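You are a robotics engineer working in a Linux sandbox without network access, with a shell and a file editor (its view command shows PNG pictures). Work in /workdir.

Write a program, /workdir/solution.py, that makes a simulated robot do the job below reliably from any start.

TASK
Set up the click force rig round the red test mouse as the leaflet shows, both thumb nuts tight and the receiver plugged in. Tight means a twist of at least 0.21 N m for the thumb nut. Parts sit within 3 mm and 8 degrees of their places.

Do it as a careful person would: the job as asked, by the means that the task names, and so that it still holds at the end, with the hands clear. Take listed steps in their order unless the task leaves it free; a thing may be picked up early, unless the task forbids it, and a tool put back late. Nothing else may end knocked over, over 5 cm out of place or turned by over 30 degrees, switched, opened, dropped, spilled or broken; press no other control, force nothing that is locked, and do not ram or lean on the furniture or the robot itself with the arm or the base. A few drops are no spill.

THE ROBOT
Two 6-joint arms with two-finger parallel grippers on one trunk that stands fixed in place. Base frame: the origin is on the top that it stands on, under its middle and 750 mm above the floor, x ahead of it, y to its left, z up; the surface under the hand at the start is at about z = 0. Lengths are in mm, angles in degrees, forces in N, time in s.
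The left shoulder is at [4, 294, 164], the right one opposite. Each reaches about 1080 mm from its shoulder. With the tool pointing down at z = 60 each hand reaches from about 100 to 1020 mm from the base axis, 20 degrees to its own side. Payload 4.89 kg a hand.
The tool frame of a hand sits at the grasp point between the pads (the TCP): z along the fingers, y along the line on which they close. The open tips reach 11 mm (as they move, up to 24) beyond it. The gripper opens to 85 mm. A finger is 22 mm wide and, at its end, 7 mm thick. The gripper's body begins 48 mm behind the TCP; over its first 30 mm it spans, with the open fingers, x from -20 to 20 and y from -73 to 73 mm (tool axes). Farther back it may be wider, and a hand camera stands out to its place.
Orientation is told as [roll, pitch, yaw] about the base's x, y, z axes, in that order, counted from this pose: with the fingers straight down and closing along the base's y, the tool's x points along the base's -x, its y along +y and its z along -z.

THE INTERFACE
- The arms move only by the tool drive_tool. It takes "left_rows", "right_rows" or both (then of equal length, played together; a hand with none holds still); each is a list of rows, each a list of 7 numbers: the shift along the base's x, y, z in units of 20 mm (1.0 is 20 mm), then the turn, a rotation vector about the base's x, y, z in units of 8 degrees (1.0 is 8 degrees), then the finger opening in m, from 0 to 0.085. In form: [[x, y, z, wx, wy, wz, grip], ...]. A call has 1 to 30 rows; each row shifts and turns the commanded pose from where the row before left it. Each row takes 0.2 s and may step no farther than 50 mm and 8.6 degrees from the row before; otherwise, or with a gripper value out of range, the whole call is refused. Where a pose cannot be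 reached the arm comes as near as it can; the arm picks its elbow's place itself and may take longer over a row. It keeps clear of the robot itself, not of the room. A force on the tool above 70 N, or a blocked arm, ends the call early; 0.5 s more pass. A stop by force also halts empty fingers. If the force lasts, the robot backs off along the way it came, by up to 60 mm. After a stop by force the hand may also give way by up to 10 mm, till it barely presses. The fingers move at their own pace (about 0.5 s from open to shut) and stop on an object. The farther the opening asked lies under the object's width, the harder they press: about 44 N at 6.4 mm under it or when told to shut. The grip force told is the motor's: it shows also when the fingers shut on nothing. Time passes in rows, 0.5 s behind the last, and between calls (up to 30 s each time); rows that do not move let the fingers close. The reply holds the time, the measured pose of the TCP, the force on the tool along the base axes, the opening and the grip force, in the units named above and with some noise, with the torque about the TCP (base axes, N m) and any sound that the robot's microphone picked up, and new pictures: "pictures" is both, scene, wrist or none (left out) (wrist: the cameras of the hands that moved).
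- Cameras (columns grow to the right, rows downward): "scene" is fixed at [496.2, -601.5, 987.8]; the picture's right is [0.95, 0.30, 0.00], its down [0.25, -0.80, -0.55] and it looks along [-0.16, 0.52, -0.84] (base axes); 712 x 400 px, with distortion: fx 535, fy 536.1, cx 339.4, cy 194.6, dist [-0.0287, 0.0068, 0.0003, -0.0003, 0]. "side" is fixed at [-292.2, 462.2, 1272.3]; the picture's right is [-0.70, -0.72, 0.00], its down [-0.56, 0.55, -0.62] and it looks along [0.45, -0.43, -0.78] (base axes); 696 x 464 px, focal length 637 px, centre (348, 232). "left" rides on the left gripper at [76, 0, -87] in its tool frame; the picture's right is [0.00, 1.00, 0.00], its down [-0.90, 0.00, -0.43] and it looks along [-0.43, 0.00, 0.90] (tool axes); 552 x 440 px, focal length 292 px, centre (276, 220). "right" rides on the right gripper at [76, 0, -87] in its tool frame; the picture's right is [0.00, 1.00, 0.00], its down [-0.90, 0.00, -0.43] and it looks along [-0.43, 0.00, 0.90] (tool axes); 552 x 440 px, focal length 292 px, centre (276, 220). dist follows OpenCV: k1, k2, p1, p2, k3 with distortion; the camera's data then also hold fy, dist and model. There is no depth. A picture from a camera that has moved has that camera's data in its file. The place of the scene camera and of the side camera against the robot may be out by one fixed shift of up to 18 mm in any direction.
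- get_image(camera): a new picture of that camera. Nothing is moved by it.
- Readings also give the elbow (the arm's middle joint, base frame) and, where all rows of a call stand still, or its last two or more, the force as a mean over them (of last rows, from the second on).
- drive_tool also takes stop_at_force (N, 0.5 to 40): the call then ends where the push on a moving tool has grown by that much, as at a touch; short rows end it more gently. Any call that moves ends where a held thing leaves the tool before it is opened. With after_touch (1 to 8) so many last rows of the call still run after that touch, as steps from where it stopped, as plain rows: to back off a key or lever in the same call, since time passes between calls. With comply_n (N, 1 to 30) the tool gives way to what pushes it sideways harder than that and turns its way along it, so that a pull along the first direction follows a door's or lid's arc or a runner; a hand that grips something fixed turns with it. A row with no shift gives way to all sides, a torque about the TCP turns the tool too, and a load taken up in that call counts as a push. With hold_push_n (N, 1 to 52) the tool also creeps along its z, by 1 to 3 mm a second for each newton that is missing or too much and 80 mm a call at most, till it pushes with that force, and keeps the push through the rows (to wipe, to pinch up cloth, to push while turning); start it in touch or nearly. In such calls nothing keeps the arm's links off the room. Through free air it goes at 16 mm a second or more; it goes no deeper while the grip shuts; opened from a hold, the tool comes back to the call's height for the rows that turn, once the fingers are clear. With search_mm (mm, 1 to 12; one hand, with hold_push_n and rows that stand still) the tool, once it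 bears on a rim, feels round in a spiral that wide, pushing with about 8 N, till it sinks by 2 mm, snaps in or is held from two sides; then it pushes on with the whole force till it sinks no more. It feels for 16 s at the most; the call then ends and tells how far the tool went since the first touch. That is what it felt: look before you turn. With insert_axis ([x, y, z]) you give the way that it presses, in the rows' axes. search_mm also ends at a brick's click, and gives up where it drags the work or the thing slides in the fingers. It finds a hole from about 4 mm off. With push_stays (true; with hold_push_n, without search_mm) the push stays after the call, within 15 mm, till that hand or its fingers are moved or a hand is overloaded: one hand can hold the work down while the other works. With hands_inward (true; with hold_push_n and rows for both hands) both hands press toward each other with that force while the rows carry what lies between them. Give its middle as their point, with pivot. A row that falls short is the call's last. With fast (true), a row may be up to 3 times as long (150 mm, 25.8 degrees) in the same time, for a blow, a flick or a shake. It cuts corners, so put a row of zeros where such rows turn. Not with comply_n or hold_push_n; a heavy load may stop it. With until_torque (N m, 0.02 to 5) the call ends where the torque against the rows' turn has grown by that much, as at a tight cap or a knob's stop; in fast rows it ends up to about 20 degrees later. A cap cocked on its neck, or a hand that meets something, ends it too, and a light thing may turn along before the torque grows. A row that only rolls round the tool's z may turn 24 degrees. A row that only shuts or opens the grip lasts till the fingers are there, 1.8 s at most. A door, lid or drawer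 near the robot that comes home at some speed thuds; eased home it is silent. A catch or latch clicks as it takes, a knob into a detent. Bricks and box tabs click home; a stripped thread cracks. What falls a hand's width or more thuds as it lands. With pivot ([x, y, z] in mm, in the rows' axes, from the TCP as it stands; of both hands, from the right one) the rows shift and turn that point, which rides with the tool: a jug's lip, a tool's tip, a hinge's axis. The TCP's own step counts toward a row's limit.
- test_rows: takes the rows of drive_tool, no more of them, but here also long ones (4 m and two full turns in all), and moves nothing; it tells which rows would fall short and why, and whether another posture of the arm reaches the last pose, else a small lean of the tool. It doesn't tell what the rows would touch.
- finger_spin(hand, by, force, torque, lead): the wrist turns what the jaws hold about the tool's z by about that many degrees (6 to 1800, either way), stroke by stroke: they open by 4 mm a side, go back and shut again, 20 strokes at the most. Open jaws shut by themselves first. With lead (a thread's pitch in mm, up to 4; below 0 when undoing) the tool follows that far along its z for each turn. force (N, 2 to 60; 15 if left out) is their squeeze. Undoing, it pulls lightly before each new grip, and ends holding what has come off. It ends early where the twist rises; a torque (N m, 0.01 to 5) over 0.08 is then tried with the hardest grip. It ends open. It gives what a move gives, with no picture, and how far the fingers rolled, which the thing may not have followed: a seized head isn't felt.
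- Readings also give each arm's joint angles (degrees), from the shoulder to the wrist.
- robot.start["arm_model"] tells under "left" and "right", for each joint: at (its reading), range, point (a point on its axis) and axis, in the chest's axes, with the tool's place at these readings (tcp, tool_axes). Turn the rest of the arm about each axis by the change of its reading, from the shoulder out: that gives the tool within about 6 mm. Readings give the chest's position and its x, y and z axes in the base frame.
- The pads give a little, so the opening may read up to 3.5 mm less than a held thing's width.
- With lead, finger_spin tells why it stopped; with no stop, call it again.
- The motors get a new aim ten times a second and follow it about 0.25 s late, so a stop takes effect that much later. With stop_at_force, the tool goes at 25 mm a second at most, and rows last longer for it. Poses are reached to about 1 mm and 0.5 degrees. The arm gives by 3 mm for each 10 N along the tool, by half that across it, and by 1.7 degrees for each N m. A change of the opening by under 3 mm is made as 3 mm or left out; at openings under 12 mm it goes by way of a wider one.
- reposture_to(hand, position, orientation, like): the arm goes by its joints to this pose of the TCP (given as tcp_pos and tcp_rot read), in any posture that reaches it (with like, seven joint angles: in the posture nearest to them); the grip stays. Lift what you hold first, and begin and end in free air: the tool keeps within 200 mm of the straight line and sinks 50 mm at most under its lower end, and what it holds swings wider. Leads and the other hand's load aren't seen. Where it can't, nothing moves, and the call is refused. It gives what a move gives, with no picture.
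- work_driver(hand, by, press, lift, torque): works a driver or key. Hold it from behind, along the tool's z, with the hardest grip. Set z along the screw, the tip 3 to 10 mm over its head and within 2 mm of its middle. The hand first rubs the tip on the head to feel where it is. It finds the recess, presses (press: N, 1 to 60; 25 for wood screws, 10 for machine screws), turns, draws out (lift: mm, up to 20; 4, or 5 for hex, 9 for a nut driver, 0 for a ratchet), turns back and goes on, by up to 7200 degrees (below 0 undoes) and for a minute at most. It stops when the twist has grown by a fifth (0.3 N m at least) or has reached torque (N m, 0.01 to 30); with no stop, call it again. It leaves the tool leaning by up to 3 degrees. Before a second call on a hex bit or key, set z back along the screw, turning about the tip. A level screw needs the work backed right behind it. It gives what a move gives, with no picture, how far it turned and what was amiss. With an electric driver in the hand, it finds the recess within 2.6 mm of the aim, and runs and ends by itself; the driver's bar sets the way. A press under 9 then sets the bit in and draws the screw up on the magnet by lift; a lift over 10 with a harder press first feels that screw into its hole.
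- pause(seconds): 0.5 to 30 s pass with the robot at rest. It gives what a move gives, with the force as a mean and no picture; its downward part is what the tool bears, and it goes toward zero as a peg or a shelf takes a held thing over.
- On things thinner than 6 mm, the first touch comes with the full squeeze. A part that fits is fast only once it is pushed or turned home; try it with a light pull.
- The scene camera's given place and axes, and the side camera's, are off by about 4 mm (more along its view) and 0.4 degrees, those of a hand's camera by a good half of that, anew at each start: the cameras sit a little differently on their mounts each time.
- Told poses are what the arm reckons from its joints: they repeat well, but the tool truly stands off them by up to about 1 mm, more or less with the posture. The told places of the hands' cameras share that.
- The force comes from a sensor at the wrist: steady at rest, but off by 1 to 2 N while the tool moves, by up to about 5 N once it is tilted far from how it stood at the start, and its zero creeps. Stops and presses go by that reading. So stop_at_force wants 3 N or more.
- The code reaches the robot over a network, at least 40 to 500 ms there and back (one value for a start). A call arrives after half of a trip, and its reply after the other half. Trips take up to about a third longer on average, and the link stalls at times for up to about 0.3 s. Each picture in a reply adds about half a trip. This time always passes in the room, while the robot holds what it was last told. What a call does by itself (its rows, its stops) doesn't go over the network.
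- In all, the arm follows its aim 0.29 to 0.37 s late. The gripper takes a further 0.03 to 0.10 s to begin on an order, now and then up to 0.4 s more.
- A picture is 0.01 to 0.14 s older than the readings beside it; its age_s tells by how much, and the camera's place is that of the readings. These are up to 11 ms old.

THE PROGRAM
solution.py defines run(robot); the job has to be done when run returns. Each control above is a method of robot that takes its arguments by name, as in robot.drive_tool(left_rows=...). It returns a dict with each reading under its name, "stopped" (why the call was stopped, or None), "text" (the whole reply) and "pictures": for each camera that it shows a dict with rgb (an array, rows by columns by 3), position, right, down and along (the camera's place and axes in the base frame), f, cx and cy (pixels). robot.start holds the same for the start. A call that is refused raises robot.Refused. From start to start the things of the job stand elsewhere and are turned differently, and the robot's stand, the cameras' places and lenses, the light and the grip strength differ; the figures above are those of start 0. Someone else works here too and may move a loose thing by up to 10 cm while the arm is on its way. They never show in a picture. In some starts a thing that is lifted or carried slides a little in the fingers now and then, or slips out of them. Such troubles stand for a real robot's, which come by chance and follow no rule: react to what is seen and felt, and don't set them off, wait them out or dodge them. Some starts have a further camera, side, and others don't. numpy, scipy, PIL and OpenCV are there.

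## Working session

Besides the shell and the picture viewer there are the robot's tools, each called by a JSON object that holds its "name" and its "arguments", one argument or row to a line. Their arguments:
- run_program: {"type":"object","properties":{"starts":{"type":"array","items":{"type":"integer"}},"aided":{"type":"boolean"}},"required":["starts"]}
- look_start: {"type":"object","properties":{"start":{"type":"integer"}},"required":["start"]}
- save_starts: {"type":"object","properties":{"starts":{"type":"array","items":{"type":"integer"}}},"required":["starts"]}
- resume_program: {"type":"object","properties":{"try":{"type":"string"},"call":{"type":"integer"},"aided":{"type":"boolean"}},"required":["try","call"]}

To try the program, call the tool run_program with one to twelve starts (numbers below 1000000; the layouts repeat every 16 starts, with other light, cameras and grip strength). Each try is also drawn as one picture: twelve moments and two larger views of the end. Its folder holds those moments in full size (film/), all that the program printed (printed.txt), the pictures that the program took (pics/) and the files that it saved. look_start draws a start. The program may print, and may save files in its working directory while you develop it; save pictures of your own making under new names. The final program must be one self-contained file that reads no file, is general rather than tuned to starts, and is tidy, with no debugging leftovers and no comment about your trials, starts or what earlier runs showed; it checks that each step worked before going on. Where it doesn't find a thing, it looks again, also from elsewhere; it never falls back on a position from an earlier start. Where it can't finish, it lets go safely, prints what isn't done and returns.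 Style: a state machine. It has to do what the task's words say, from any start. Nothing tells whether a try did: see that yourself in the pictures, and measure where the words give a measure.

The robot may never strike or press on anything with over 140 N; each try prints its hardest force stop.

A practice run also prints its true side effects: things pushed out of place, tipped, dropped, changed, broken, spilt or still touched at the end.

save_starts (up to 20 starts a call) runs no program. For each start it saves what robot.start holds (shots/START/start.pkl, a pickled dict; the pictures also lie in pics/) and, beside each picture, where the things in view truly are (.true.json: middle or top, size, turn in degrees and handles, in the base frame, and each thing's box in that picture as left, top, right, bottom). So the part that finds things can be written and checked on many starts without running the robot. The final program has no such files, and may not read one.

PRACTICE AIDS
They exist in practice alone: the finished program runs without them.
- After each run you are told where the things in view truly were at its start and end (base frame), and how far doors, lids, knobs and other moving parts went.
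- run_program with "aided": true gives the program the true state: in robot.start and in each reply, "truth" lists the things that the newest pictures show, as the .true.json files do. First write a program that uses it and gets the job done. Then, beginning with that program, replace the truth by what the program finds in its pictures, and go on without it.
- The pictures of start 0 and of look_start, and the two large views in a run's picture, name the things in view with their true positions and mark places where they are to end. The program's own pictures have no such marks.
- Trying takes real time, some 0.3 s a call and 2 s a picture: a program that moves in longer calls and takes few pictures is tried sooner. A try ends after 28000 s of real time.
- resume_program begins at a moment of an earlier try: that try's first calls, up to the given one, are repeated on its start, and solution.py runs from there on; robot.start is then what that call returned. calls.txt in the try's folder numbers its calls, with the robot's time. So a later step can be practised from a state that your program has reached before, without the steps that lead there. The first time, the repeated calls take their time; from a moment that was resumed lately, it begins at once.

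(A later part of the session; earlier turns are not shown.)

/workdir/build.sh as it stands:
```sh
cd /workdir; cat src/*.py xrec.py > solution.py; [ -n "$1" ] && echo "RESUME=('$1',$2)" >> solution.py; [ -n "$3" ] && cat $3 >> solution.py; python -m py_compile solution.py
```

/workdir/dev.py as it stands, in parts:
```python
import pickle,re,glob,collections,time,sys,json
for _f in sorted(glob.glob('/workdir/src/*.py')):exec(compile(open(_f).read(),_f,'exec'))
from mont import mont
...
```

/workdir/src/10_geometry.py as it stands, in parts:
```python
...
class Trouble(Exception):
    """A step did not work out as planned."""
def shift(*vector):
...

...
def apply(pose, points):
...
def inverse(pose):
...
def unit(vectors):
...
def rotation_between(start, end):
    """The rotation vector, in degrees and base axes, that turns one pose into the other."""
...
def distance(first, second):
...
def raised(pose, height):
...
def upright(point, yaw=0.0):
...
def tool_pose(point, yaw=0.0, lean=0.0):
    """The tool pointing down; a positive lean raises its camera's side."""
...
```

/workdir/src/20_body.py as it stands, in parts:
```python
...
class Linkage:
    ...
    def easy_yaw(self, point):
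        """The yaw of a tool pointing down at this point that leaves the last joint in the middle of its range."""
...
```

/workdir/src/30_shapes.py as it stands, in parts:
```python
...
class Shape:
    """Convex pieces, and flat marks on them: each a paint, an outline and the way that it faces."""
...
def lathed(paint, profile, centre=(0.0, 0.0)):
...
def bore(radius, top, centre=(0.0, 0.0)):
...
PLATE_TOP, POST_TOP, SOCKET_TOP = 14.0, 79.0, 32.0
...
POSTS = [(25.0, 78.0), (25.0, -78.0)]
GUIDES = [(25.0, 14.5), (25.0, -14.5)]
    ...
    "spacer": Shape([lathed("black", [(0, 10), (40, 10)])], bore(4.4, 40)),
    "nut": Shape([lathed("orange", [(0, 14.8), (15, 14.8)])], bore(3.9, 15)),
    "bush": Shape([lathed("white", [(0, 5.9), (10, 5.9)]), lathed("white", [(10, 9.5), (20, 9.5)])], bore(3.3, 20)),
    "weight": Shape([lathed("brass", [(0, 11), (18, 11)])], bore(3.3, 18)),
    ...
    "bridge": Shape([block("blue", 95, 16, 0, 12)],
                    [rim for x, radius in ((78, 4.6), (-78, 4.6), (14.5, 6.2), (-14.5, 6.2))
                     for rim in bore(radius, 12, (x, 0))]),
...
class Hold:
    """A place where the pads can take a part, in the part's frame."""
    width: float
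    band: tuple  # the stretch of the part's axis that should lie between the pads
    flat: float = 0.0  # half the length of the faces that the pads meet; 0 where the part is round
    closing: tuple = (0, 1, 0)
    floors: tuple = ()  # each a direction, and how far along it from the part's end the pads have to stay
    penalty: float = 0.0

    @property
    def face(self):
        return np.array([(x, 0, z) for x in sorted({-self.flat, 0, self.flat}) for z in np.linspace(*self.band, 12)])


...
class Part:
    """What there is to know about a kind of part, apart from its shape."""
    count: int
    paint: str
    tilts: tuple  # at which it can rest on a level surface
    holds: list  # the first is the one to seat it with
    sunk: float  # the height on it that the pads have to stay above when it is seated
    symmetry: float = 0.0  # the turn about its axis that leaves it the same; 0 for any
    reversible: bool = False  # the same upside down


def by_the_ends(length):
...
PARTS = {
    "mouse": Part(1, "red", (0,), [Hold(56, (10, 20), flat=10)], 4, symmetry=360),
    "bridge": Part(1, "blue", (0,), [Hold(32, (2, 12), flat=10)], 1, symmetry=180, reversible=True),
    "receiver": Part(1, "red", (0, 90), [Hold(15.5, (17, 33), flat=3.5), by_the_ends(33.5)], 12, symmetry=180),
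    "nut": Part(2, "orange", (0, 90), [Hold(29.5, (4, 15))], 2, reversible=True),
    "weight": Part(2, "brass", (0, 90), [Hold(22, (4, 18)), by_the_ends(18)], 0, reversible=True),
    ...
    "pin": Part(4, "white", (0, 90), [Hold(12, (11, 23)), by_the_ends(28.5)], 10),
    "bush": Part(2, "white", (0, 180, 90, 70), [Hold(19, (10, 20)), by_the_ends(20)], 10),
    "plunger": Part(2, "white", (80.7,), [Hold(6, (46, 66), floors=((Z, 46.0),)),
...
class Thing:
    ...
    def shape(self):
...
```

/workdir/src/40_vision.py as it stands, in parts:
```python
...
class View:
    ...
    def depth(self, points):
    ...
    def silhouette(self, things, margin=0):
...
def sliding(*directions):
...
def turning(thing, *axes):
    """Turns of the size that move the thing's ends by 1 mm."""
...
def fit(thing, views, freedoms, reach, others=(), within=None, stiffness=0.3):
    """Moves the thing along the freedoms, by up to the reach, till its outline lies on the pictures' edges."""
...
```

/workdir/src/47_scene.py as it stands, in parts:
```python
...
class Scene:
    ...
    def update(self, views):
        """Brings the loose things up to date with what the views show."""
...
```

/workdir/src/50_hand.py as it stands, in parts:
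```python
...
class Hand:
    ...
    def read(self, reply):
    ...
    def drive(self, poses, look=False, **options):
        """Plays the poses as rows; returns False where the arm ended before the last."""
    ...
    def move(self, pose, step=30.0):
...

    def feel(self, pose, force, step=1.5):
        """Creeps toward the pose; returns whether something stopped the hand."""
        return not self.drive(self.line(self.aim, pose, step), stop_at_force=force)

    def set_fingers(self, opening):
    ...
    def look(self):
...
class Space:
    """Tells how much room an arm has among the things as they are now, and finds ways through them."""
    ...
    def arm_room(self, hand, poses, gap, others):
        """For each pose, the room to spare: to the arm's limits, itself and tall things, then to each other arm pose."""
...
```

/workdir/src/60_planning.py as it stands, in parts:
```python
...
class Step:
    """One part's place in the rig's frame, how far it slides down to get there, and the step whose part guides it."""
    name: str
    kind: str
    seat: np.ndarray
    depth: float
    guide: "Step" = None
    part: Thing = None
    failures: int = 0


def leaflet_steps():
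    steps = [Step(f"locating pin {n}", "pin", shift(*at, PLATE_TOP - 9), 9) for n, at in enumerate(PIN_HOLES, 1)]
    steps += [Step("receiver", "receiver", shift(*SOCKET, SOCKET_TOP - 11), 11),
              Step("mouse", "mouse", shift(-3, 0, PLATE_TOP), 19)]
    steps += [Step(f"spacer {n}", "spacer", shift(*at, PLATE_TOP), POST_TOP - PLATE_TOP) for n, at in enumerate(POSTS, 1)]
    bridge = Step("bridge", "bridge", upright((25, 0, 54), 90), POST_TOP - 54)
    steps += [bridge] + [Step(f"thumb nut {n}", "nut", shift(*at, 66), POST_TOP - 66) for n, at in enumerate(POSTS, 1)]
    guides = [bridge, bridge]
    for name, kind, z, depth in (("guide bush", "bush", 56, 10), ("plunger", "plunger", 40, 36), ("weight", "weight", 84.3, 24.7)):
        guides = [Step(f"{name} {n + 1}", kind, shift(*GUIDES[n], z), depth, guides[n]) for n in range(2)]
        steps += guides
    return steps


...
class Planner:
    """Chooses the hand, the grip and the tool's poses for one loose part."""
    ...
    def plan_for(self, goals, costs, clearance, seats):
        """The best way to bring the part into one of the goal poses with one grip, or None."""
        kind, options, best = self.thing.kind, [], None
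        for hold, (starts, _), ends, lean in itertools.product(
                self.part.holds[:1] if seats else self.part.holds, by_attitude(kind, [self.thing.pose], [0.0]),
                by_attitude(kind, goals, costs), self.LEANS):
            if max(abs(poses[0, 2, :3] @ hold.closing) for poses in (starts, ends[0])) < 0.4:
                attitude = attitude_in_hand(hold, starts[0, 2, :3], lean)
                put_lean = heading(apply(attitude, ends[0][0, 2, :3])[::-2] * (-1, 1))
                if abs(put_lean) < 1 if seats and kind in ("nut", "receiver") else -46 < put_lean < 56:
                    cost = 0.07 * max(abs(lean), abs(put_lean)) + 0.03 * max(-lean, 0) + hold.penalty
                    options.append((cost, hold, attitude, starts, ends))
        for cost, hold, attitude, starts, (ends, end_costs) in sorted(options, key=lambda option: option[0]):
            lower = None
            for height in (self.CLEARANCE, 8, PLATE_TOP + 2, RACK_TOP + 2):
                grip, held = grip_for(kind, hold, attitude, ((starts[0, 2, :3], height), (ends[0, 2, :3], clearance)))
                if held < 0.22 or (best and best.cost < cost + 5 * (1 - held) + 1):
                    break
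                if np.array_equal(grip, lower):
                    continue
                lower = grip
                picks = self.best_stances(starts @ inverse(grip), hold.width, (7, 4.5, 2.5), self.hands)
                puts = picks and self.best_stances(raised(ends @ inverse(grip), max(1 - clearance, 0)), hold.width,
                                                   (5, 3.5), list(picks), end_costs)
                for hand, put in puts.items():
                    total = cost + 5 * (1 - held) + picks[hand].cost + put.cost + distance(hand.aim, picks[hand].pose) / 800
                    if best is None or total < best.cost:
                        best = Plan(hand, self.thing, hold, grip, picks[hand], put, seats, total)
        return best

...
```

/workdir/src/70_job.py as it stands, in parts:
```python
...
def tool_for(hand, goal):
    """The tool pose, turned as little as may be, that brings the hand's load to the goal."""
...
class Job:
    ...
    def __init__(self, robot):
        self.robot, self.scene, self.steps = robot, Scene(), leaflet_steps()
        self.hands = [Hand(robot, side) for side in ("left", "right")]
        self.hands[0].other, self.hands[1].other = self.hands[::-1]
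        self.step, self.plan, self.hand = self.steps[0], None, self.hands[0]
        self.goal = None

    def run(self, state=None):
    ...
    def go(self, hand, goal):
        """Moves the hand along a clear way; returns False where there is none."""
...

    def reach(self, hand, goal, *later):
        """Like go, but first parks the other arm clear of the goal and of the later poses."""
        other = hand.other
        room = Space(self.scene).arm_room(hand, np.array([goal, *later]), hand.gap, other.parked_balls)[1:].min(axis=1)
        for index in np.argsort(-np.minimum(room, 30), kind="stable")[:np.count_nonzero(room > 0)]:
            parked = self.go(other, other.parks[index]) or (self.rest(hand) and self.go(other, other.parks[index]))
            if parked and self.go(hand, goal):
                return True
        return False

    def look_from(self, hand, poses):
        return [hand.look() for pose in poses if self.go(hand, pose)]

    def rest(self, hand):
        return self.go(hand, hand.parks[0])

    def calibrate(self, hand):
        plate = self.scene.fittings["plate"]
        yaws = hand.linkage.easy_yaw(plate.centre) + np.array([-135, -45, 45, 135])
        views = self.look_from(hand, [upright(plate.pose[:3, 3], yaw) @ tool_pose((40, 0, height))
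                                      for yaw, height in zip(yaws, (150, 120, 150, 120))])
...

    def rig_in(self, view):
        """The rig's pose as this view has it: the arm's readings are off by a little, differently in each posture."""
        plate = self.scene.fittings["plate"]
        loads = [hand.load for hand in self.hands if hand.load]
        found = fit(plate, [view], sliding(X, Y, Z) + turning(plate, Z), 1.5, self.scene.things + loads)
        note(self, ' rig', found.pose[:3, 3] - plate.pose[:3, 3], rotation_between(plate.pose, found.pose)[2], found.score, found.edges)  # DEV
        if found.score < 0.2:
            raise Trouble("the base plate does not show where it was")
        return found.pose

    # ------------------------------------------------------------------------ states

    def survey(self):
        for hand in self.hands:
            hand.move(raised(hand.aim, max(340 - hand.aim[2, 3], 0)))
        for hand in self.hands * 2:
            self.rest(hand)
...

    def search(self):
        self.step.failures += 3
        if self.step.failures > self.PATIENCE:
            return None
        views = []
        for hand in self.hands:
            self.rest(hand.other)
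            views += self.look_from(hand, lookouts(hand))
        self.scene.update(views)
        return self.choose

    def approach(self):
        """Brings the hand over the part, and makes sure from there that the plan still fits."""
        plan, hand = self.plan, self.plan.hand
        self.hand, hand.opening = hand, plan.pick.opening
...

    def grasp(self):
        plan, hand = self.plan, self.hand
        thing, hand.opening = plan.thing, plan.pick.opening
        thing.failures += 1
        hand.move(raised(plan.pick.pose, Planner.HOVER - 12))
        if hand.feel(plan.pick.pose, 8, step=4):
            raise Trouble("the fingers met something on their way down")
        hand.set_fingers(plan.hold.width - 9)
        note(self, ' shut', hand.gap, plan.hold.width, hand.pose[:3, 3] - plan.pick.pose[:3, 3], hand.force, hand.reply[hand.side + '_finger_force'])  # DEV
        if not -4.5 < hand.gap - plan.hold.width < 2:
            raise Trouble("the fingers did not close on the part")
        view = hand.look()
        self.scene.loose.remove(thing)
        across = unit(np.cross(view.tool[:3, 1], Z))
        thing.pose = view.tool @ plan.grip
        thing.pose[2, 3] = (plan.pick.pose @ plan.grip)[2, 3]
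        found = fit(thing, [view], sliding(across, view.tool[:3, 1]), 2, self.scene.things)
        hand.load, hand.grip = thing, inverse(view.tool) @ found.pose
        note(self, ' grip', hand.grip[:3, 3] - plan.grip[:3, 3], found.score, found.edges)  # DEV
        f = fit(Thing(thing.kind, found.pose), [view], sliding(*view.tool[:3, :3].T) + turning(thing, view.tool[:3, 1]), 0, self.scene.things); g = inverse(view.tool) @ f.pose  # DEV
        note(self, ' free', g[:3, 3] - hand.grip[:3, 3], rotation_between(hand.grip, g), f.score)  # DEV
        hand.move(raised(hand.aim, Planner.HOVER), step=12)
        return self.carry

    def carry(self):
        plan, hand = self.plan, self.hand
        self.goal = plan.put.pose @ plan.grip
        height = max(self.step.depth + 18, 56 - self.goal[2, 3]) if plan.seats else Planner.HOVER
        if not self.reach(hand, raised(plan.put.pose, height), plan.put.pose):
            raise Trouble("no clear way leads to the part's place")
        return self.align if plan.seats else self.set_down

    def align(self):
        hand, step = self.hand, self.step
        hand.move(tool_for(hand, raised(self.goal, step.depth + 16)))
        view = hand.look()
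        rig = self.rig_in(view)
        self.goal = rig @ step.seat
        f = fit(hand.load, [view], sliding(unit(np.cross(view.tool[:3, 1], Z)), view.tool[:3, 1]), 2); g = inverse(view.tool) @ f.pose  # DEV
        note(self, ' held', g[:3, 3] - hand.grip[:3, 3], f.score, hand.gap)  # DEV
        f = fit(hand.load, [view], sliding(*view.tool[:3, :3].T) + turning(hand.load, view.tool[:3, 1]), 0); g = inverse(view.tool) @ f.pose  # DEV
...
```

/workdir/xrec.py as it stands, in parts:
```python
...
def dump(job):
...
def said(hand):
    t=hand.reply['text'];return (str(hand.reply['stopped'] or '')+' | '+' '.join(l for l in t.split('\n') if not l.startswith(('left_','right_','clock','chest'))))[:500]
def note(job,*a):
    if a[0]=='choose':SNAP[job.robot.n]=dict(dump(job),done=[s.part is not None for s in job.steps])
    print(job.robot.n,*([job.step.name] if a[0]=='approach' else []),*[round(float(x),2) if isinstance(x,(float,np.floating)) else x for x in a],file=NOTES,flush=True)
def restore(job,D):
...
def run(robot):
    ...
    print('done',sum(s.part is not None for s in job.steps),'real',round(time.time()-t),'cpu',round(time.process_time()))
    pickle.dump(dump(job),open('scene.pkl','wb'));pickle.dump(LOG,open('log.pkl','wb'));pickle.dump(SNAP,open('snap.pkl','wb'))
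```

View /workdir/o.png

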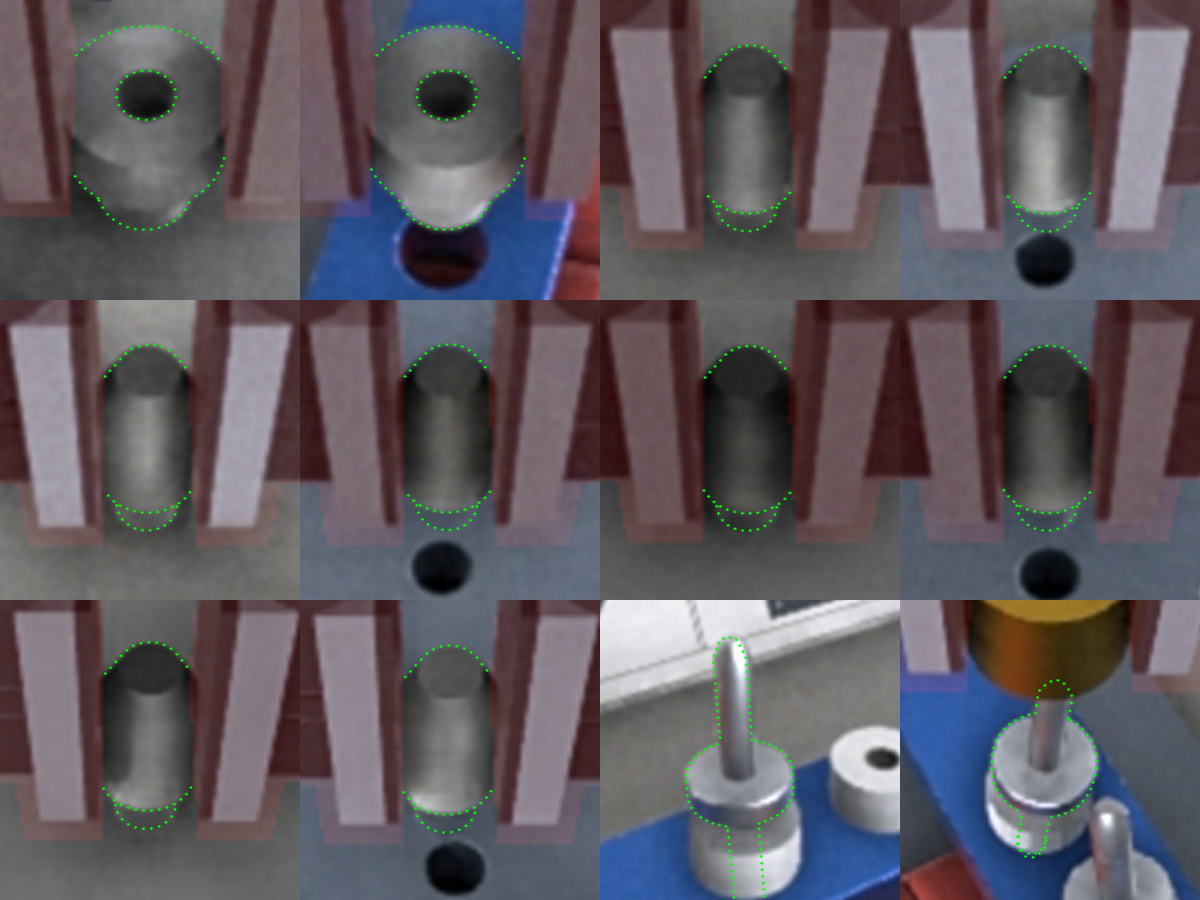

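```bash
cd /workdir && cat > ed.py <<'EOF'
import glob
def sub(*pairs):
    for old,new in zip(pairs[::2],pairs[1::2]):
        hits=[f for f in sorted(glob.glob('/workdir/src/*.py')) if old in open(f).read()]
        assert len(hits)==1 and open(hits[0]).read().count(old)==1,(len(hits),old)
        s=open(hits[0]).read().replace(old,new);open(hits[0],'w').write(s)
def between(a,b,new):
    hits=[f for f in sorted(glob.glob('/workdir/src/*.py')) if a in open(f).read()];assert len(hits)==1,(hits,a)
    s=open(hits[0]).read();assert s.count(a)==1,a;i=s.index(a);j=len(s) if b is None else s.index(b,i+1);open(hits[0],'w').write(s[:i]+new+s[j:])
EOF
python - <<'EOF'
from ed import *
sub('''Shape([lathed("orange", [(0, 14.8), (15, 14.8)])], bore(3.9, 15))''','''Shape([lathed("black", [(0, 8), (3.4, 8)]), lathed("orange", [(3.4, 14.7), (15, 14.7)])], bore(4.2, 15))''',
'''[(0, 5.9), (10, 5.9)]), lathed("white", [(10, 9.5), (20, 9.5)])''','''[(0, 6), (11, 6)]), lathed("white", [(11, 9.5), (20, 9.5)])''',
'((78, 4.6), (-78, 4.6), (14.5, 6.2), (-14.5, 6.2))','((78, 4.8), (-78, 4.8), (14.5, 6.25), (-14.5, 6.25))',
'''    penalty: float = 0.0
''','''    penalty: float = 0.0  # holds that have one serve only to move the part to a better place
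''',
'''    holds: list  # the first is the one to seat it with
''','''    holds: list
''',
'[Hold(56, (10, 20), flat=10)]','[Hold(56, (10, 20), 10, way) for way in (Y, -Y)]',
'[Hold(15.5, (17, 33), flat=3.5), by_the_ends(33.5)], 12, symmetry=180)','[Hold(15.5, (17, 33), 3.5, way) for way in (Y, -Y)] + [by_the_ends(33.5)], 12,\n                     symmetry=360)',
'Part(2, "orange", (0, 90), [Hold(29.5, (4, 15))], 2, reversible=True)','Part(2, "orange", (0, 180, 90), [Hold(29.5, (4, 15))], 2)',
'[Hold(19, (10, 20)), by_the_ends(20)], 10)','[Hold(19, (11, 20)), by_the_ends(20)], 11)',
'self.part.holds[:1] if seats else self.part.holds, by','self.part.holds, by',
'''            if max(abs(poses[0, 2, :3] @ hold.closing) for poses in (starts, ends[0])) < 0.4:''','''            if max(abs(poses[0, 2, :3] @ hold.closing) for poses in (starts, ends[0])) < 0.4 and not (seats and hold.penalty):''',
'''    guide: "Step" = None
''','''    guide: "Step" = None
    short: float = 0.0  # how far above its seat the hand's way down ends
''',
'''shift(-3, 0, PLATE_TOP), 19)]''','''shift(-2.7, 0, PLATE_TOP), 19)]''',
'''    steps += [bridge] + [Step(f"thumb nut {n}", "nut", shift(*at, 66), POST_TOP - 66) for n, at in enumerate(POSTS, 1)]
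''','''    steps.append(bridge)
    steps += [Step(f"thumb nut {n}", "nut", shift(*at, 66), POST_TOP - 66, short=8.6) for n, at in enumerate(POSTS, 1)]
''',
'''    for name, kind, z, depth in (("guide bush", "bush", 56, 10), ("plunger", "plunger", 40, 36), ("weight", "weight", 84.3, 24.7)):
        guides = [Step(f"{name} {n + 1}", kind, shift(*GUIDES[n], z), depth, guides[n]) for n in range(2)]
''','''    for kind, z, depth, short in (("bush", 55, 11, 0), ("plunger", 40, 35, 1.5), ("weight", 84.3, 24.7, 1.2)):
        guides = [Step(f"{kind} {n + 1}", kind, shift(*GUIDES[n], z), depth, guides[n], short) for n in range(2)]
''',
'''    def feel(self, pose''','''    def settle(self, pose):
        """Moves to the pose, and takes out what the readings say that the arm stays off it."""
        self.move(pose)
        for _ in range(2):
            if distance(self.pose, pose) > 0.35 or np.linalg.norm(rotation_between(self.pose, pose)) > 0.3:
                self.aim = self.pose
                self.move(pose)

    def feel(self, pose''')
between('    def reach(self, hand','    def look_from','''    def reach(self, hand, goal, *later):
        """Like go, but first parks the other arm clear of the goal and of the later poses."""
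        other = hand.other
        own, *room = Space(self.scene).arm_room(hand, np.array([goal, *later]), hand.gap, other.parked_balls).min(axis=1)
        for index in np.argsort(-np.minimum(room, 30), kind="stable"):
            if min(own + 6, room[index]) > 0:
                parked = self.go(other, other.parks[index]) or (self.rest(hand) and self.go(other, other.parks[index]))
                if parked and self.go(hand, goal):
                    return True
        return False

    def look_at(self, spot, height, turned=0.0):
        """A view of the spot from above, in a list; an empty one where no hand gets there."""
        for hand in sorted(self.hands, key=lambda hand: np.linalg.norm(hand.aim[:3, 3] - spot)):
            for yaw in hand.linkage.easy_yaw(spot) + turned + np.array([0, 60, -60, 120, -120, 180]):
                if self.reach(hand, upright(spot, yaw) @ tool_pose((60, 0, height), 0, 10)):
                    return [hand.look()]
        return []

''')
between('    def rig_in(','    # ------------------------------------------------------------------------ states','''    def look_twice(self, hand):
        """Views from either side of the hand's pose, which together tell depth."""
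        views = self.look_from(hand, [hand.aim @ shift(0, aside, 0) for aside in (-28, 28)])
        return views if len(views) == 2 else views + self.look_from(hand, [raised(hand.aim, 25)])

    def rig_in(self, views):
        """The rig's pose as these views have it: the arm's readings are off by a little, differently in each posture."""
        plate = self.scene.fittings["plate"]
        found = fit(plate, views, sliding(X, Y, Z) + turning(plate, Z), 1.5, self.scene.things)
        note(self, ' rig', found.pose[:3, 3] - plate.pose[:3, 3], rotation_between(plate.pose, found.pose)[2], found.score, found.edges)  # DEV
        if found.score < 0.2:
            raise Trouble("the base plate does not show where it was")
        return found.pose

''')
between('    def search(self)','    def approach','''    def search(self):
        """Looks over the bench for a part, beginning where one was last seen."""
        known = sum(thing.kind == self.step.kind for thing in self.scene.loose)
        spots = np.mgrid[40:640:140, -560:561:160, 0:1].reshape(3, -1).T
        spots = sorted(spots, key=lambda spot: np.linalg.norm(spot - self.last_seen))
        self.step.failures += 3
        for spot in [self.last_seen * (1, 1, 0), *spots]:
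            self.scene.update(self.look_at(spot, 150, turned=40 * self.step.failures - 120))
            if sum(thing.kind == self.step.kind for thing in self.scene.loose) > known:
                self.step.failures -= 2
                break
        return self.choose if self.step.failures < self.PATIENCE else None

''')
between('    def grasp(self)',None,'''    def grasp(self):
        plan, hand = self.plan, self.hand
        thing, hand.opening = plan.thing, plan.pick.opening
        thing.failures += 1
        hand.settle(raised(plan.pick.pose, Planner.HOVER - 12))
        if hand.feel(plan.pick.pose, 8, step=4):
            raise Trouble("the fingers met something on their way down")
        hand.set_fingers(plan.hold.width - 9)
        note(self, ' shut', hand.gap, plan.hold.width, hand.pose[:3, 3] - plan.pick.pose[:3, 3], hand.force, hand.reply[hand.side + '_finger_force'])  # DEV
        if not -4.5 < hand.gap - plan.hold.width < 2:
            raise Trouble("the fingers did not close on the part")
        view = hand.look()
        self.scene.loose.remove(thing)
        thing.pose = view.tool @ plan.grip
        thing.pose[2, 3] = (plan.pick.pose @ plan.grip)[2, 3]
        free = sliding(unit(np.cross(view.tool[:3, 1], Z))) + (turning(thing, Z) if thing.shape.radius > 30 else [])
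        found = fit(thing, [view], free, 2, self.scene.things)
        hand.load, hand.grip = thing, inverse(view.tool) @ found.pose
        note(self, ' grip', hand.grip[:3, 3] - plan.grip[:3, 3], found.score, found.edges)  # DEV
        hand.move(raised(hand.aim, Planner.HOVER), step=12)
        return self.carry

    def carry(self):
        plan, hand = self.plan, self.hand
        self.goal = plan.put.pose @ plan.grip
        height = max(self.step.depth + 18, 56 - self.goal[2, 3]) if plan.seats else Planner.HOVER
        if not self.reach(hand, raised(plan.put.pose, height), plan.put.pose):
            raise Trouble("no clear way leads to the part's place")
        return self.align if plan.seats else self.set_down

    def check_grip(self, views):
        """Finds the load in the hand anew, in case it has slid, and then leaves it out of the views."""
        hand, view = self.hand, views[-1]
        found = fit(hand.load, [view], sliding(Z) + turning(hand.load, view.tool[:3, 1]), 9)
        grip = inverse(view.tool) @ found.pose
        note(self, ' held', grip[:3, 3] - hand.grip[:3, 3], rotation_between(hand.grip, grip)[1], found.score, hand.gap)  # DEV
        if np.abs(apply(grip - hand.grip, hand.load.shape.points)).max() > 1.2:
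            note(self, ' SLID')  # DEV
            hand.grip = grip
        for view in views:
            view.clear[view.silhouette([Thing(hand.load.kind, view.tool @ hand.grip)], margin=3)] = 0

    def align(self):
        hand, step = self.hand, self.step
        views = self.look_twice(hand)
        self.check_grip(views)
        rig = self.rig_in(views)
        self.goal = rig @ step.seat
        self.mouth = raised(self.goal, step.depth)
        if step.guide:
            guide = Thing(step.guide.kind, rig @ step.guide.seat)
            others = [thing for thing in self.scene.things if thing is not step.guide.part]
            free = sliding(X, Y, Z) + (turning(guide, X, Y) if guide.kind == "plunger" else [])
            found = fit(guide, views, free, 2, others, within=(self.mouth[:3, 3], 32))
            self.mouth[:3, 3] = apply(found.pose @ inverse(guide.pose), self.mouth[:3, 3])
            note(self, ' guide', self.mouth[:3, 3] - raised(self.goal, step.depth)[:3, 3], Thing('pin', found.pose).tilt, found.score, found.edges)  # DEV
            self.goal[2, 3] = self.mouth[2, 3] - step.depth
            if guide.kind != "plunger":
                self.goal = raised(self.mouth, -step.depth)
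        return self.insert

    def insert(self):
        hand, step = self.hand, self.step
        mouth, home = tool_for(hand, self.mouth), tool_for(hand, raised(self.goal, step.short))
        gentle, ahead = step.kind in ("plunger", "weight"), unit(np.cross(mouth[:3, 1], Z))
        for offset in (0, 1.2, -1.2) if gentle else (0,):
            entry = shift(offset * ahead) @ mouth
            hand.move(raised(entry, 14))
            hand.settle(raised(entry, 4))
            note(self, ' over', hand.pose[:3, 3] - hand.aim[:3, 3], rotation_between(hand.aim, hand.pose))  # DEV
            caught = hand.feel(raised(entry, -6), 3 if gentle else 5, 0.6 if gentle else 1.0)
            if not caught:
                break
        if not caught and step.depth > 15:
            caught = hand.feel(raised(home, 3), 5, 2.5)
        if not caught:
            hand.feel(raised(home, 0 if gentle else -1.5), 3.5, 0.7)
        note(self, ' down', caught, hand.pose[:3, 3] - home[:3, 3], hand.force)  # DEV
        if not gentle and (hand.pose[2, 3] - home[2, 3] > 1.8 or step.kind == "receiver"):
            hand.drive([hand.aim] * 4, hold_push_n=28 if step.kind == "receiver" else 6, search_mm=3, insert_axis=[0, 0, -1])
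            hand.aim = hand.pose
            note(self, ' search', hand.pose[:3, 3] - home[:3, 3], hand.force, said(hand))  # DEV
        if hand.pose[2, 3] - home[2, 3] > 2.2:
            raise Trouble("the part does not go home")
        return self.tighten if step.kind == "nut" else self.release

    def tighten(self):
        hand = self.hand
        for _ in range(4):
            hand.read(self.robot.finger_spin(hand=hand.side, by=1440, force=20, torque=0.3, lead=1.25))
            hand.aim, hand.opening = hand.pose, hand.gap
            note(self, ' spin', hand.pose[:3, 3], hand.gap, said(hand))  # DEV
            if hand.reply["stopped"]:
                break
        if "rose to the torque" not in (hand.reply["stopped"] or ""):
            raise Trouble("the nut did not come tight")
        return self.release

    def set_down(self):
        hand = self.hand
        self.check_grip([hand.look()])
        home = tool_for(hand, self.goal)
        hand.settle(raised(home, 45))
        hand.feel(raised(home, 4), 6, 4) or hand.feel(raised(home, -0.5), 3.5, 0.7)
        note(self, ' down', hand.pose[:3, 3] - home[:3, 3], hand.force)  # DEV
        return self.release

    def release(self):
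        hand, plan = self.hand, self.plan
        thing, hand.load = hand.load, None
        hand.set_fingers(max(plan.put.opening, hand.opening))
        hand.move(raised(hand.aim, Planner.HOVER), step=12)
        view = hand.look()
        if not plan.seats:
            thing.pose, thing.failures = self.goal, thing.failures - 1
            self.scene.loose.append(thing)
            self.scene.update([view])
            self.step.failures += 0.5
            return self.choose
        thing.pose = self.rig_in([view]) @ self.step.seat
        found = fit(thing, [view], sliding(Z, view.tool[:3, 1]), 5, self.scene.things)
        note(self, ' check', found.pose[:3, 3] - thing.pose[:3, 3], found.score, found.edges)  # DEV
        if found.score < 0.35 or distance(found.pose, thing.pose) > 3:
            raise Trouble("the part does not sit in its place")
        thing.pose = self.scene.fittings["plate"].pose @ self.step.seat
        self.step.part = thing
        self.scene.built.append(thing)
        return self.choose

    def recover(self):
        hand = self.hand
        hand.read(self.robot.pause(seconds=1))
        self.last_seen = hand.pose[:3, 3]
        if hand.load and abs(hand.gap - self.plan.hold.width) < 4.5:
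            hand.feel(raised(hand.aim, max(self.goal[2, 3] + self.step.depth + 18 - hand.load.pose[2, 3], 1)), 20, 5)
            return self.carry
        hand.load = None
        if self.plan:
            hand.set_fingers(self.plan.pick.opening)
        hand.move(raised(hand.aim, Planner.HOVER))
        self.scene.update([hand.look()])
        return self.choose

    def finish(self):
        for hand in self.hands:
            self.rest(hand)


''')
sub('        self.goal = None\n','        self.goal, self.mouth, self.last_seen = None, None, np.zeros(3)\n')
s=open('xrec.py').read()
s=s.replace("""return (str(hand.reply['stopped'] or '')+' | '+' '.join(l for l in t.split('\\n') if not l.startswith(('left_','right_','clock','chest'))))[:500]""","""return ' '.join(l for l in t.split('\\n') if not l.startswith(('left','right','clock','chest'))).replace('; the commanded pose is now the measured one','')[:300]""")
s=s.replace("def note(job,*a):\n","def note(job,*a):\n    if a[0] in(' grip',' held'):GRIPS[job.robot.n]=(job.hand.load.kind,job.hand.grip.copy(),a[0])\n").replace("SNAP={}","SNAP={};GRIPS={}").replace("pickle.dump(SNAP,","pickle.dump(GRIPS,open('grips.pkl','wb'));pickle.dump(SNAP,")
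open('xrec.py','w').write(s)
EOF
sh build.sh
```

```text
(no output)
```

{"name": "run_program", "arguments": {
  "starts": [0,1,3,4,10,11],
  "aided": true
}}

```text
start 0: the program ran to its end; ended at 1608 s after 624 calls; force stops 0; side effects: none; picture: runs/010_start0/film.png
truly, at the start (base frame, mm): locating pin middle [358.0, 187.0, 14.0], turned -51.0 degrees; locating pin middle [360.0, 269.0, 14.0], turned 97.0 degrees; locating pin middle [357.0, 119.0, 14.0], turned -136.0 degrees; locating pin middle [231.0, -180.0, 14.0], turned -77.0 degrees; red test mouse middle [416.0, 35.0, 16.0], turned -90.0 degrees; guide bridge middle [409.0, -414.0, 6.0], turned -148.0 degrees; spacer middle [108.0, 45.0, 20.0], turned 165.0 degrees; guide bush middle [342.0, 316.0, 10.0], turned -45.0 degrees; plunger middle [135.0, -60.0, 8.0], turned 147.0 degrees; ring weight middle [169.0, -155.0, 9.0], turned 152.0 degrees; spacer middle [202.0, 45.0, 20.0], turned 65.0 degrees; guide bush middle [233.0, -100.0, 10.0], turned -131.0 degrees; plunger middle [360.0, -282.0, 8.0], turned 119.0 degrees; ring weight middle [283.0, -317.0, 9.0], turned -82.0 degrees; red receiver middle [260.0, -238.0, 26.0], turned -89.0 degrees; thumb nut middle [244.0, -46.0, 8.0], turned 11.0 degrees
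truly, at the end (base frame, mm): locating pin middle [402.0, -157.0, 19.0], turned -96.0 degrees; locating pin middle [312.0, -102.0, 19.0], turned 96.0 degrees; locating pin middle [402.0, -103.0, 19.0], turned -151.0 degrees; locating pin middle [312.0, -158.0, 19.0], turned -20.0 degrees; red test mouse middle [357.0, -130.0, 30.0], turned -91.0 degrees; guide bridge middle [310.0, -330.0, 6.0], turned -147.0 degrees; spacer middle [385.0, -52.0, 34.0], turned 151.0 degrees; guide bush middle [342.0, 316.0, 10.0], turned -45.0 degrees; plunger middle [135.0, -60.0, 8.0], turned 147.0 degrees; ring weight middle [169.0, -155.0, 9.0], turned 152.0 degrees; spacer middle [385.0, -208.0, 34.0], turned 64.0 degrees; guide bush middle [233.0, -100.0, 10.0], turned -131.0 degrees; plunger middle [326.0, -265.0, 8.0], turned -74.0 degrees; ring weight middle [282.0, -315.0, 9.0], turned -79.0 degrees; red receiver middle [322.0, -208.0, 37.0], turned -89.0 degrees; thumb nut middle [244.0, -46.0, 8.0], turned 11.0 degrees
locating pin 4: the left arm stopped on its way: stopped in row 2 (left hand): the held thing left the tool; the commanded pose is now the measured one
bridge: the right arm stopped on its way: stopped in row 7 (right hand): the held thing left the tool; the commanded pose is now the measured one
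bridge: there is no room to take the part
done 8 real 1885 cpu 172

start 1: the program ran to its end; ended at 1456 s after 628 calls; force stops 0; side effects: none; picture: runs/010_start1/film.png
truly, at the start (base frame, mm): locating pin middle [542.0, 189.0, 14.0], turned 64.0 degrees; locating pin middle [488.0, 369.0, 14.0], turned 83.0 degrees; locating pin middle [349.0, 163.0, 14.0], turned -44.0 degrees; locating pin middle [481.0, 8.0, 14.0], turned -85.0 degrees; red test mouse middle [401.0, 69.0, 16.0], turned -68.0 degrees; guide bridge middle [167.0, -419.0, 6.0], turned -70.0 degrees; spacer middle [599.0, 223.0, 20.0], turned 47.0 degrees; guide bush middle [323.0, 331.0, 10.0], turned 91.0 degrees; plunger middle [191.0, 231.0, 8.0], turned -74.0 degrees; ring weight middle [284.0, -414.0, 9.0], turned -106.0 degrees; spacer middle [290.0, 285.0, 20.0], turned -98.0 degrees; guide bush middle [227.0, -22.0, 10.0], turned 123.0 degrees; plunger middle [157.0, -41.0, 8.0], turned -177.0 degrees; ring weight middle [185.0, -221.0, 9.0], turned -4.0 degrees; red receiver middle [292.0, -229.0, 26.0], turned -72.0 degrees; thumb nut middle [386.0, -314.0, 8.0], turned 83.0 degrees
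truly, at the end (base frame, mm): locating pin middle [313.0, -108.0, 19.0], turned -68.0 degrees; locating pin middle [402.0, -106.0, 19.0], turned 39.0 degrees; locating pin middle [312.0, -52.0, 19.0], turned -44.0 degrees; locating pin middle [402.0, -53.0, 19.0], turned -101.0 degrees; red test mouse middle [358.0, -80.0, 30.0], turned -90.0 degrees; guide bridge middle [167.0, -419.0, 6.0], turned -70.0 degrees; spacer middle [385.0, -2.0, 34.0], turned 47.0 degrees; guide bush middle [323.0, 331.0, 10.0], turned 91.0 degrees; plunger middle [191.0, 231.0, 8.0], turned -74.0 degrees; ring weight middle [284.0, -414.0, 9.0], turned -106.0 degrees; spacer middle [385.0, -158.0, 34.0], turned -98.0 degrees; guide bush middle [227.0, -22.0, 10.0], turned 123.0 degrees; plunger middle [157.0, -41.0, 8.0], turned -177.0 degrees; red receiver middle [323.0, -158.0, 38.0], turned -90.0 degrees; thumb nut middle [386.0, -314.0, 8.0], turned 83.0 degrees; thumb nut middle [254.0, -140.0, 8.0], turned -133.0 degrees
locating pin 2: the part does not go home
done 8 real 1870 cpu 134

start 3: the program ran to its end; ended at 1240 s after 564 calls; force stops 6, the hardest at 86 N; side effects: wr bush is still touched; wr bush is still touched; picture: runs/010_start3/film.png
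truly, at the start (base frame, mm): locating pin middle [441.0, 106.0, 14.0], turned -110.0 degrees; locating pin middle [423.0, 313.0, 14.0], turned 7.0 degrees; locating pin middle [141.0, 76.0, 14.0], turned -21.0 degrees; locating pin middle [131.0, 214.0, 14.0], turned 89.0 degrees; red test mouse middle [363.0, 68.0, 16.0], turned 82.0 degrees; guide bridge middle [424.0, -275.0, 6.0], turned -79.0 degrees; spacer middle [145.0, 167.0, 20.0], turned -1.0 degrees; guide bush middle [158.0, 249.0, 10.0], turned 37.0 degrees; plunger middle [70.0, 151.0, 8.0], turned 32.0 degrees; ring weight middle [255.0, -424.0, 9.0], turned 77.0 degrees; spacer middle [378.0, 158.0, 20.0], turned -152.0 degrees; guide bush middle [268.0, 337.0, 10.0], turned 81.0 degrees; plunger middle [167.0, -146.0, 8.0], turned -53.0 degrees; ring weight middle [362.0, -314.0, 9.0], turned -75.0 degrees; red receiver middle [278.0, -293.0, 26.0], turned -73.0 degrees; thumb nut middle [507.0, -312.0, 8.0], turned 109.0 degrees
truly, at the end (base frame, mm): locating pin middle [352.0, -106.0, 19.0], turned -158.0 degrees; locating pin middle [352.0, -54.0, 19.0], turned -8.0 degrees; locating pin middle [262.0, -107.0, 19.0], turned -21.0 degrees; locating pin middle [262.0, -52.0, 19.0], turned 89.0 degrees; red test mouse middle [308.0, -80.0, 30.0], turned -90.0 degrees; guide bridge middle [335.0, -79.0, 60.0], turned -90.0 degrees; spacer middle [335.0, -158.0, 34.0], turned -1.0 degrees; guide bush middle [335.0, -65.0, 65.0], turned 44.0 degrees; plunger middle [70.0, 151.0, 8.0], turned 32.0 degrees; ring weight middle [255.0, -424.0, 9.0], turned 77.0 degrees; spacer middle [335.0, -1.0, 34.0], turned -152.0 degrees; guide bush middle [333.0, -65.0, 90.0], turned 91.0 degrees;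 plunger middle [167.0, -146.0, 8.0], turned -53.0 degrees; ring weight middle [362.0, -314.0, 9.0], turned -75.0 degrees; red receiver middle [273.0, -158.0, 38.0], turned -90.0 degrees; thumb nut middle [335.0, -2.0, 73.0], turned 88.0 degrees
receiver: the part does not go home
receiver: the part does not go home
receiver: the part does not go home
receiver: the part does not go home
receiver: the part does not go home
receiver: the part does not sit in its place
receiver: the part does not go home
bush 1: the part does not sit in its place
bush 1: the part does not go home
bush 1: the part does not go home
bush 1: the right arm stopped on its way: stopped in row 1 (right hand): the force on the tool passed its limit at 82 N (the readings are from after the stop); the commanded pose is now the measured one
bush 1: the right arm stopped on its way: stopped in row 1 (right hand): the force on the tool passed its limit at 86 N (the readings are from after the stop); the commanded pose is now the measured one
bush 1: the right arm stopped on its way: stopped in row 1 (right hand): the force on the tool passed its limit at 84 N (the readings are from after the stop); the commanded pose is now the measured one
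bush 1: the right arm stopped on its way: stopped in row 1 (right hand): the force on the tool passed its limit at 84 N (the readings are from after the stop); the commanded pose is now the measured one
bush 1: the right arm stopped on its way: stopped in row 1 (right hand): the force on the tool passed its limit at 84 N (the readings are from after the stop); the commanded pose is now the measured one
bush 1: the right arm stopped on its way: stopped in row 1 (right hand): the force on the tool passed its limit at 86 N (the readings are from after the stop); the commanded pose is now the measured one
done 11 real 1953 cpu 69

start 4: the program ran to its end; ended at 2336 s after 935 calls; force stops 0; side effects: none; picture: runs/010_start4/film.png
truly, at the start (base frame, mm): locating pin middle [152.0, -21.0, 14.0], turned 67.0 degrees; locating pin middle [480.0, 53.0, 14.0], turned -12.0 degrees; locating pin middle [381.0, 160.0, 14.0], turned 86.0 degrees; locating pin middle [472.0, -114.0, 14.0], turned -132.0 degrees; red test mouse middle [564.0, 242.0, 16.0], turned 88.0 degrees; guide bridge middle [472.0, -268.0, 6.0], turned 91.0 degrees; spacer middle [147.0, 275.0, 20.0], turned 139.0 degrees; guide bush middle [169.0, 66.0, 10.0], turned -162.0 degrees; plunger middle [437.0, 122.0, 8.0], turned -80.0 degrees; ring weight middle [575.0, -381.0, 9.0], turned -80.0 degrees; spacer middle [402.0, 200.0, 20.0], turned 118.0 degrees; guide bush middle [207.0, -85.0, 10.0], turned 180.0 degrees; plunger middle [337.0, 326.0, 8.0], turned 100.0 degrees; ring weight middle [357.0, -402.0, 9.0], turned 141.0 degrees; red receiver middle [340.0, -246.0, 26.0], turned -65.0 degrees; thumb nut middle [202.0, -139.0, 8.0], turned 77.0 degrees
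truly, at the end (base frame, mm): locating pin middle [402.0, -53.0, 19.0], turned -27.0 degrees; locating pin middle [402.0, -106.0, 19.0], turned 86.0 degrees; locating pin middle [312.0, -108.0, 19.0], turned -162.0 degrees; red test mouse middle [358.0, -79.0, 30.0], turned -90.0 degrees; guide bridge middle [385.0, -80.0, 60.0], turned 90.0 degrees; plunger middle [387.0, -93.0, 74.0], turned 160.0 degrees; ring weight middle [387.0, -66.0, 93.0], turned 26.0 degrees; spacer middle [385.0, -2.0, 34.0], turned 117.0 degrees; guide bush middle [386.0, -94.0, 65.0], turned -163.0 degrees; plunger middle [387.0, -65.0, 74.0], turned 35.0 degrees; ring weight middle [387.0, -92.0, 93.0], turned 170.0 degrees; red receiver middle [322.0, -158.0, 37.0], turned -91.0 degrees; thumb nut middle [385.0, -158.0, 73.0], turned 57.0 degrees; thumb nut middle [385.0, -2.0, 73.0], turned 143.0 degrees; white battery cover middle [410.0, -595.0, 15.0], turned -85.0 degrees; white button shell middle [412.0, -685.0, 15.0], turned -85.0 degrees
bridge: the fingers met something on their way down
weight 2: the part does not sit in its place
done 16 real 2550 cpu 133

start 10: the program ran to its end; ended at 1396 s after 674 calls; force stops 0; side effects: wr weight is still touched; picture: runs/010_start10/film.png
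truly, at the start (base frame, mm): locating pin middle [278.0, 329.0, 14.0], turned 101.0 degrees; locating pin middle [404.0, 111.0, 14.0], turned -102.0 degrees; locating pin middle [335.0, 352.0, 14.0], turned 99.0 degrees; locating pin middle [342.0, 106.0, 14.0], turned -165.0 degrees; red test mouse middle [160.0, -101.0, 16.0], turned 54.0 degrees; guide bridge middle [442.0, -371.0, 6.0], turned -77.0 degrees; spacer middle [444.0, 271.0, 20.0], turned -163.0 degrees; plunger middle [110.0, 138.0, 8.0], turned 3.0 degrees; ring weight middle [349.0, -323.0, 9.0], turned -161.0 degrees; spacer middle [206.0, 127.0, 20.0], turned 110.0 degrees; guide bush middle [229.0, -48.0, 10.0], turned -110.0 degrees; plunger middle [181.0, 20.0, 8.0], turned 25.0 degrees; ring weight middle [359.0, -433.0, 9.0], turned -112.0 degrees; red receiver middle [340.0, -250.0, 26.0], turned -68.0 degrees; thumb nut middle [595.0, -291.0, 8.0], turned -13.0 degrees; thumb nut middle [153.0, -220.0, 8.0], turned 57.0 degrees
truly, at the end (base frame, mm): locating pin middle [402.0, -57.0, 19.0], turned 100.0 degrees; locating pin middle [312.0, -2.0, 19.0], turned -102.0 degrees; locating pin middle [402.0, -3.0, 19.0], turned 85.0 degrees; locating pin middle [312.0, -58.0, 19.0], turned -165.0 degrees; red test mouse middle [357.0, -30.0, 30.0], turned -93.0 degrees; guide bridge middle [385.0, -30.0, 60.0], turned 90.0 degrees; spacer middle [385.0, 48.0, 34.0], turned -159.0 degrees; guide bush middle [384.0, -17.0, 67.0], turned 114.0 degrees; plunger middle [383.0, -18.0, 71.0], turned 72.0 degrees; ring weight middle [379.0, -22.0, 89.0], turned -171.0 degrees; spacer middle [385.0, -108.0, 34.0], turned 113.0 degrees; guide bush middle [386.0, -45.0, 65.0], turned 68.0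 degrees; plunger middle [386.0, -44.0, 74.0], turned 159.0 degrees; ring weight middle [385.0, -14.0, 110.0], turned -7.0 degrees; red receiver middle [323.0, -108.0, 38.0], turned -90.0 degrees; thumb nut middle [385.0, -108.0, 73.0], turned -36.0 degrees
bridge: the part does not go home
bush 2: the left arm stopped on its way: stopped in row 1 (left hand): the arm was blocked (forearm on something outside); the commanded pose is now the measured one
weight 1: the part does not sit in its place
weight 1: the part does not go home
weight 1: the part does not go home
weight 1: the part does not go home
weight 1: the part does not go home
weight 1: the part does not go home
weight 1: the part does not go home
weight 1: the part does not go home
weight 1: the part does not go home
done 15 real 2139 cpu 77

start 11: the program ran to its end; ended at 1466 s after 696 calls; force stops 0; side effects: wr weight is still touched; picture: runs/010_start11/film.png
truly, at the start (base frame, mm): locating pin middle [446.0, 403.0, 14.0], turned 94.0 degrees; locating pin middle [403.0, 300.0, 14.0], turned 141.0 degrees; locating pin middle [207.0, -196.0, 14.0], turned 140.0 degrees; locating pin middle [321.0, 198.0, 14.0], turned -47.0 degrees; red test mouse middle [129.0, 12.0, 16.0], turned -129.0 degrees; guide bridge middle [352.0, -187.0, 6.0], turned 174.0 degrees; spacer middle [321.0, 324.0, 20.0], turned 2.0 degrees; guide bush middle [217.0, 411.0, 10.0], turned 107.0 degrees; plunger middle [135.0, -125.0, 8.0], turned 73.0 degrees; ring weight middle [97.0, -69.0, 9.0], turned 174.0 degrees; spacer middle [264.0, 94.0, 20.0], turned -42.0 degrees; guide bush middle [101.0, 171.0, 10.0], turned 118.0 degrees; plunger middle [204.0, -95.0, 8.0], turned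 143.0 degrees; ring weight middle [389.0, -319.0, 9.0], turned 67.0 degrees; red receiver middle [289.0, -258.0, 26.0], turned -74.0 degrees; thumb nut middle [355.0, -475.0, 8.0], turned -37.0 degrees
truly, at the end (base frame, mm): locating pin middle [351.0, -57.0, 19.0], turned 49.0 degrees; locating pin middle [351.0, -4.0, 19.0], turned 125.0 degrees; locating pin middle [262.0, -58.0, 19.0], turned 139.0 degrees; locating pin middle [262.0, -2.0, 19.0], turned -47.0 degrees; red test mouse middle [308.0, -30.0, 30.0], turned -90.0 degrees; guide bridge middle [335.0, -31.0, 60.0], turned 90.0 degrees; spacer middle [335.0, 47.0, 34.0], turned 2.0 degrees; guide bush middle [336.0, -15.0, 67.0], turned 113.0 degrees; plunger middle [336.0, -13.0, 74.0], turned 53.0 degrees; ring weight middle [335.0, -8.0, 92.0], turned -178.0 degrees; spacer middle [335.0, -108.0, 34.0], turned -43.0 degrees; guide bush middle [336.0, -46.0, 65.0], turned -159.0 degrees; plunger middle [336.0, -47.0, 74.0], turned 159.0 degrees; ring weight middle [333.0, -13.0, 117.0], turned 65.0 degrees; red receiver middle [273.0, -108.0, 38.0], turned -90.0 degrees; thumb nut middle [335.0, -108.0, 73.0], turned -60.0 degrees
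receiver: the part does not go home
receiver: the part does not go home
weight 1: the fingers did not close on the part
weight 1: the part does not sit in its place
weight 1: the part does not go home
weight 1: the part does not go home
weight 1: the part does not go home
weight 1: the part does not go home
weight 1: the part does not go home
weight 1: the part does not go home
weight 1: the part does not go home
done 15 real 2055 cpu 88
```

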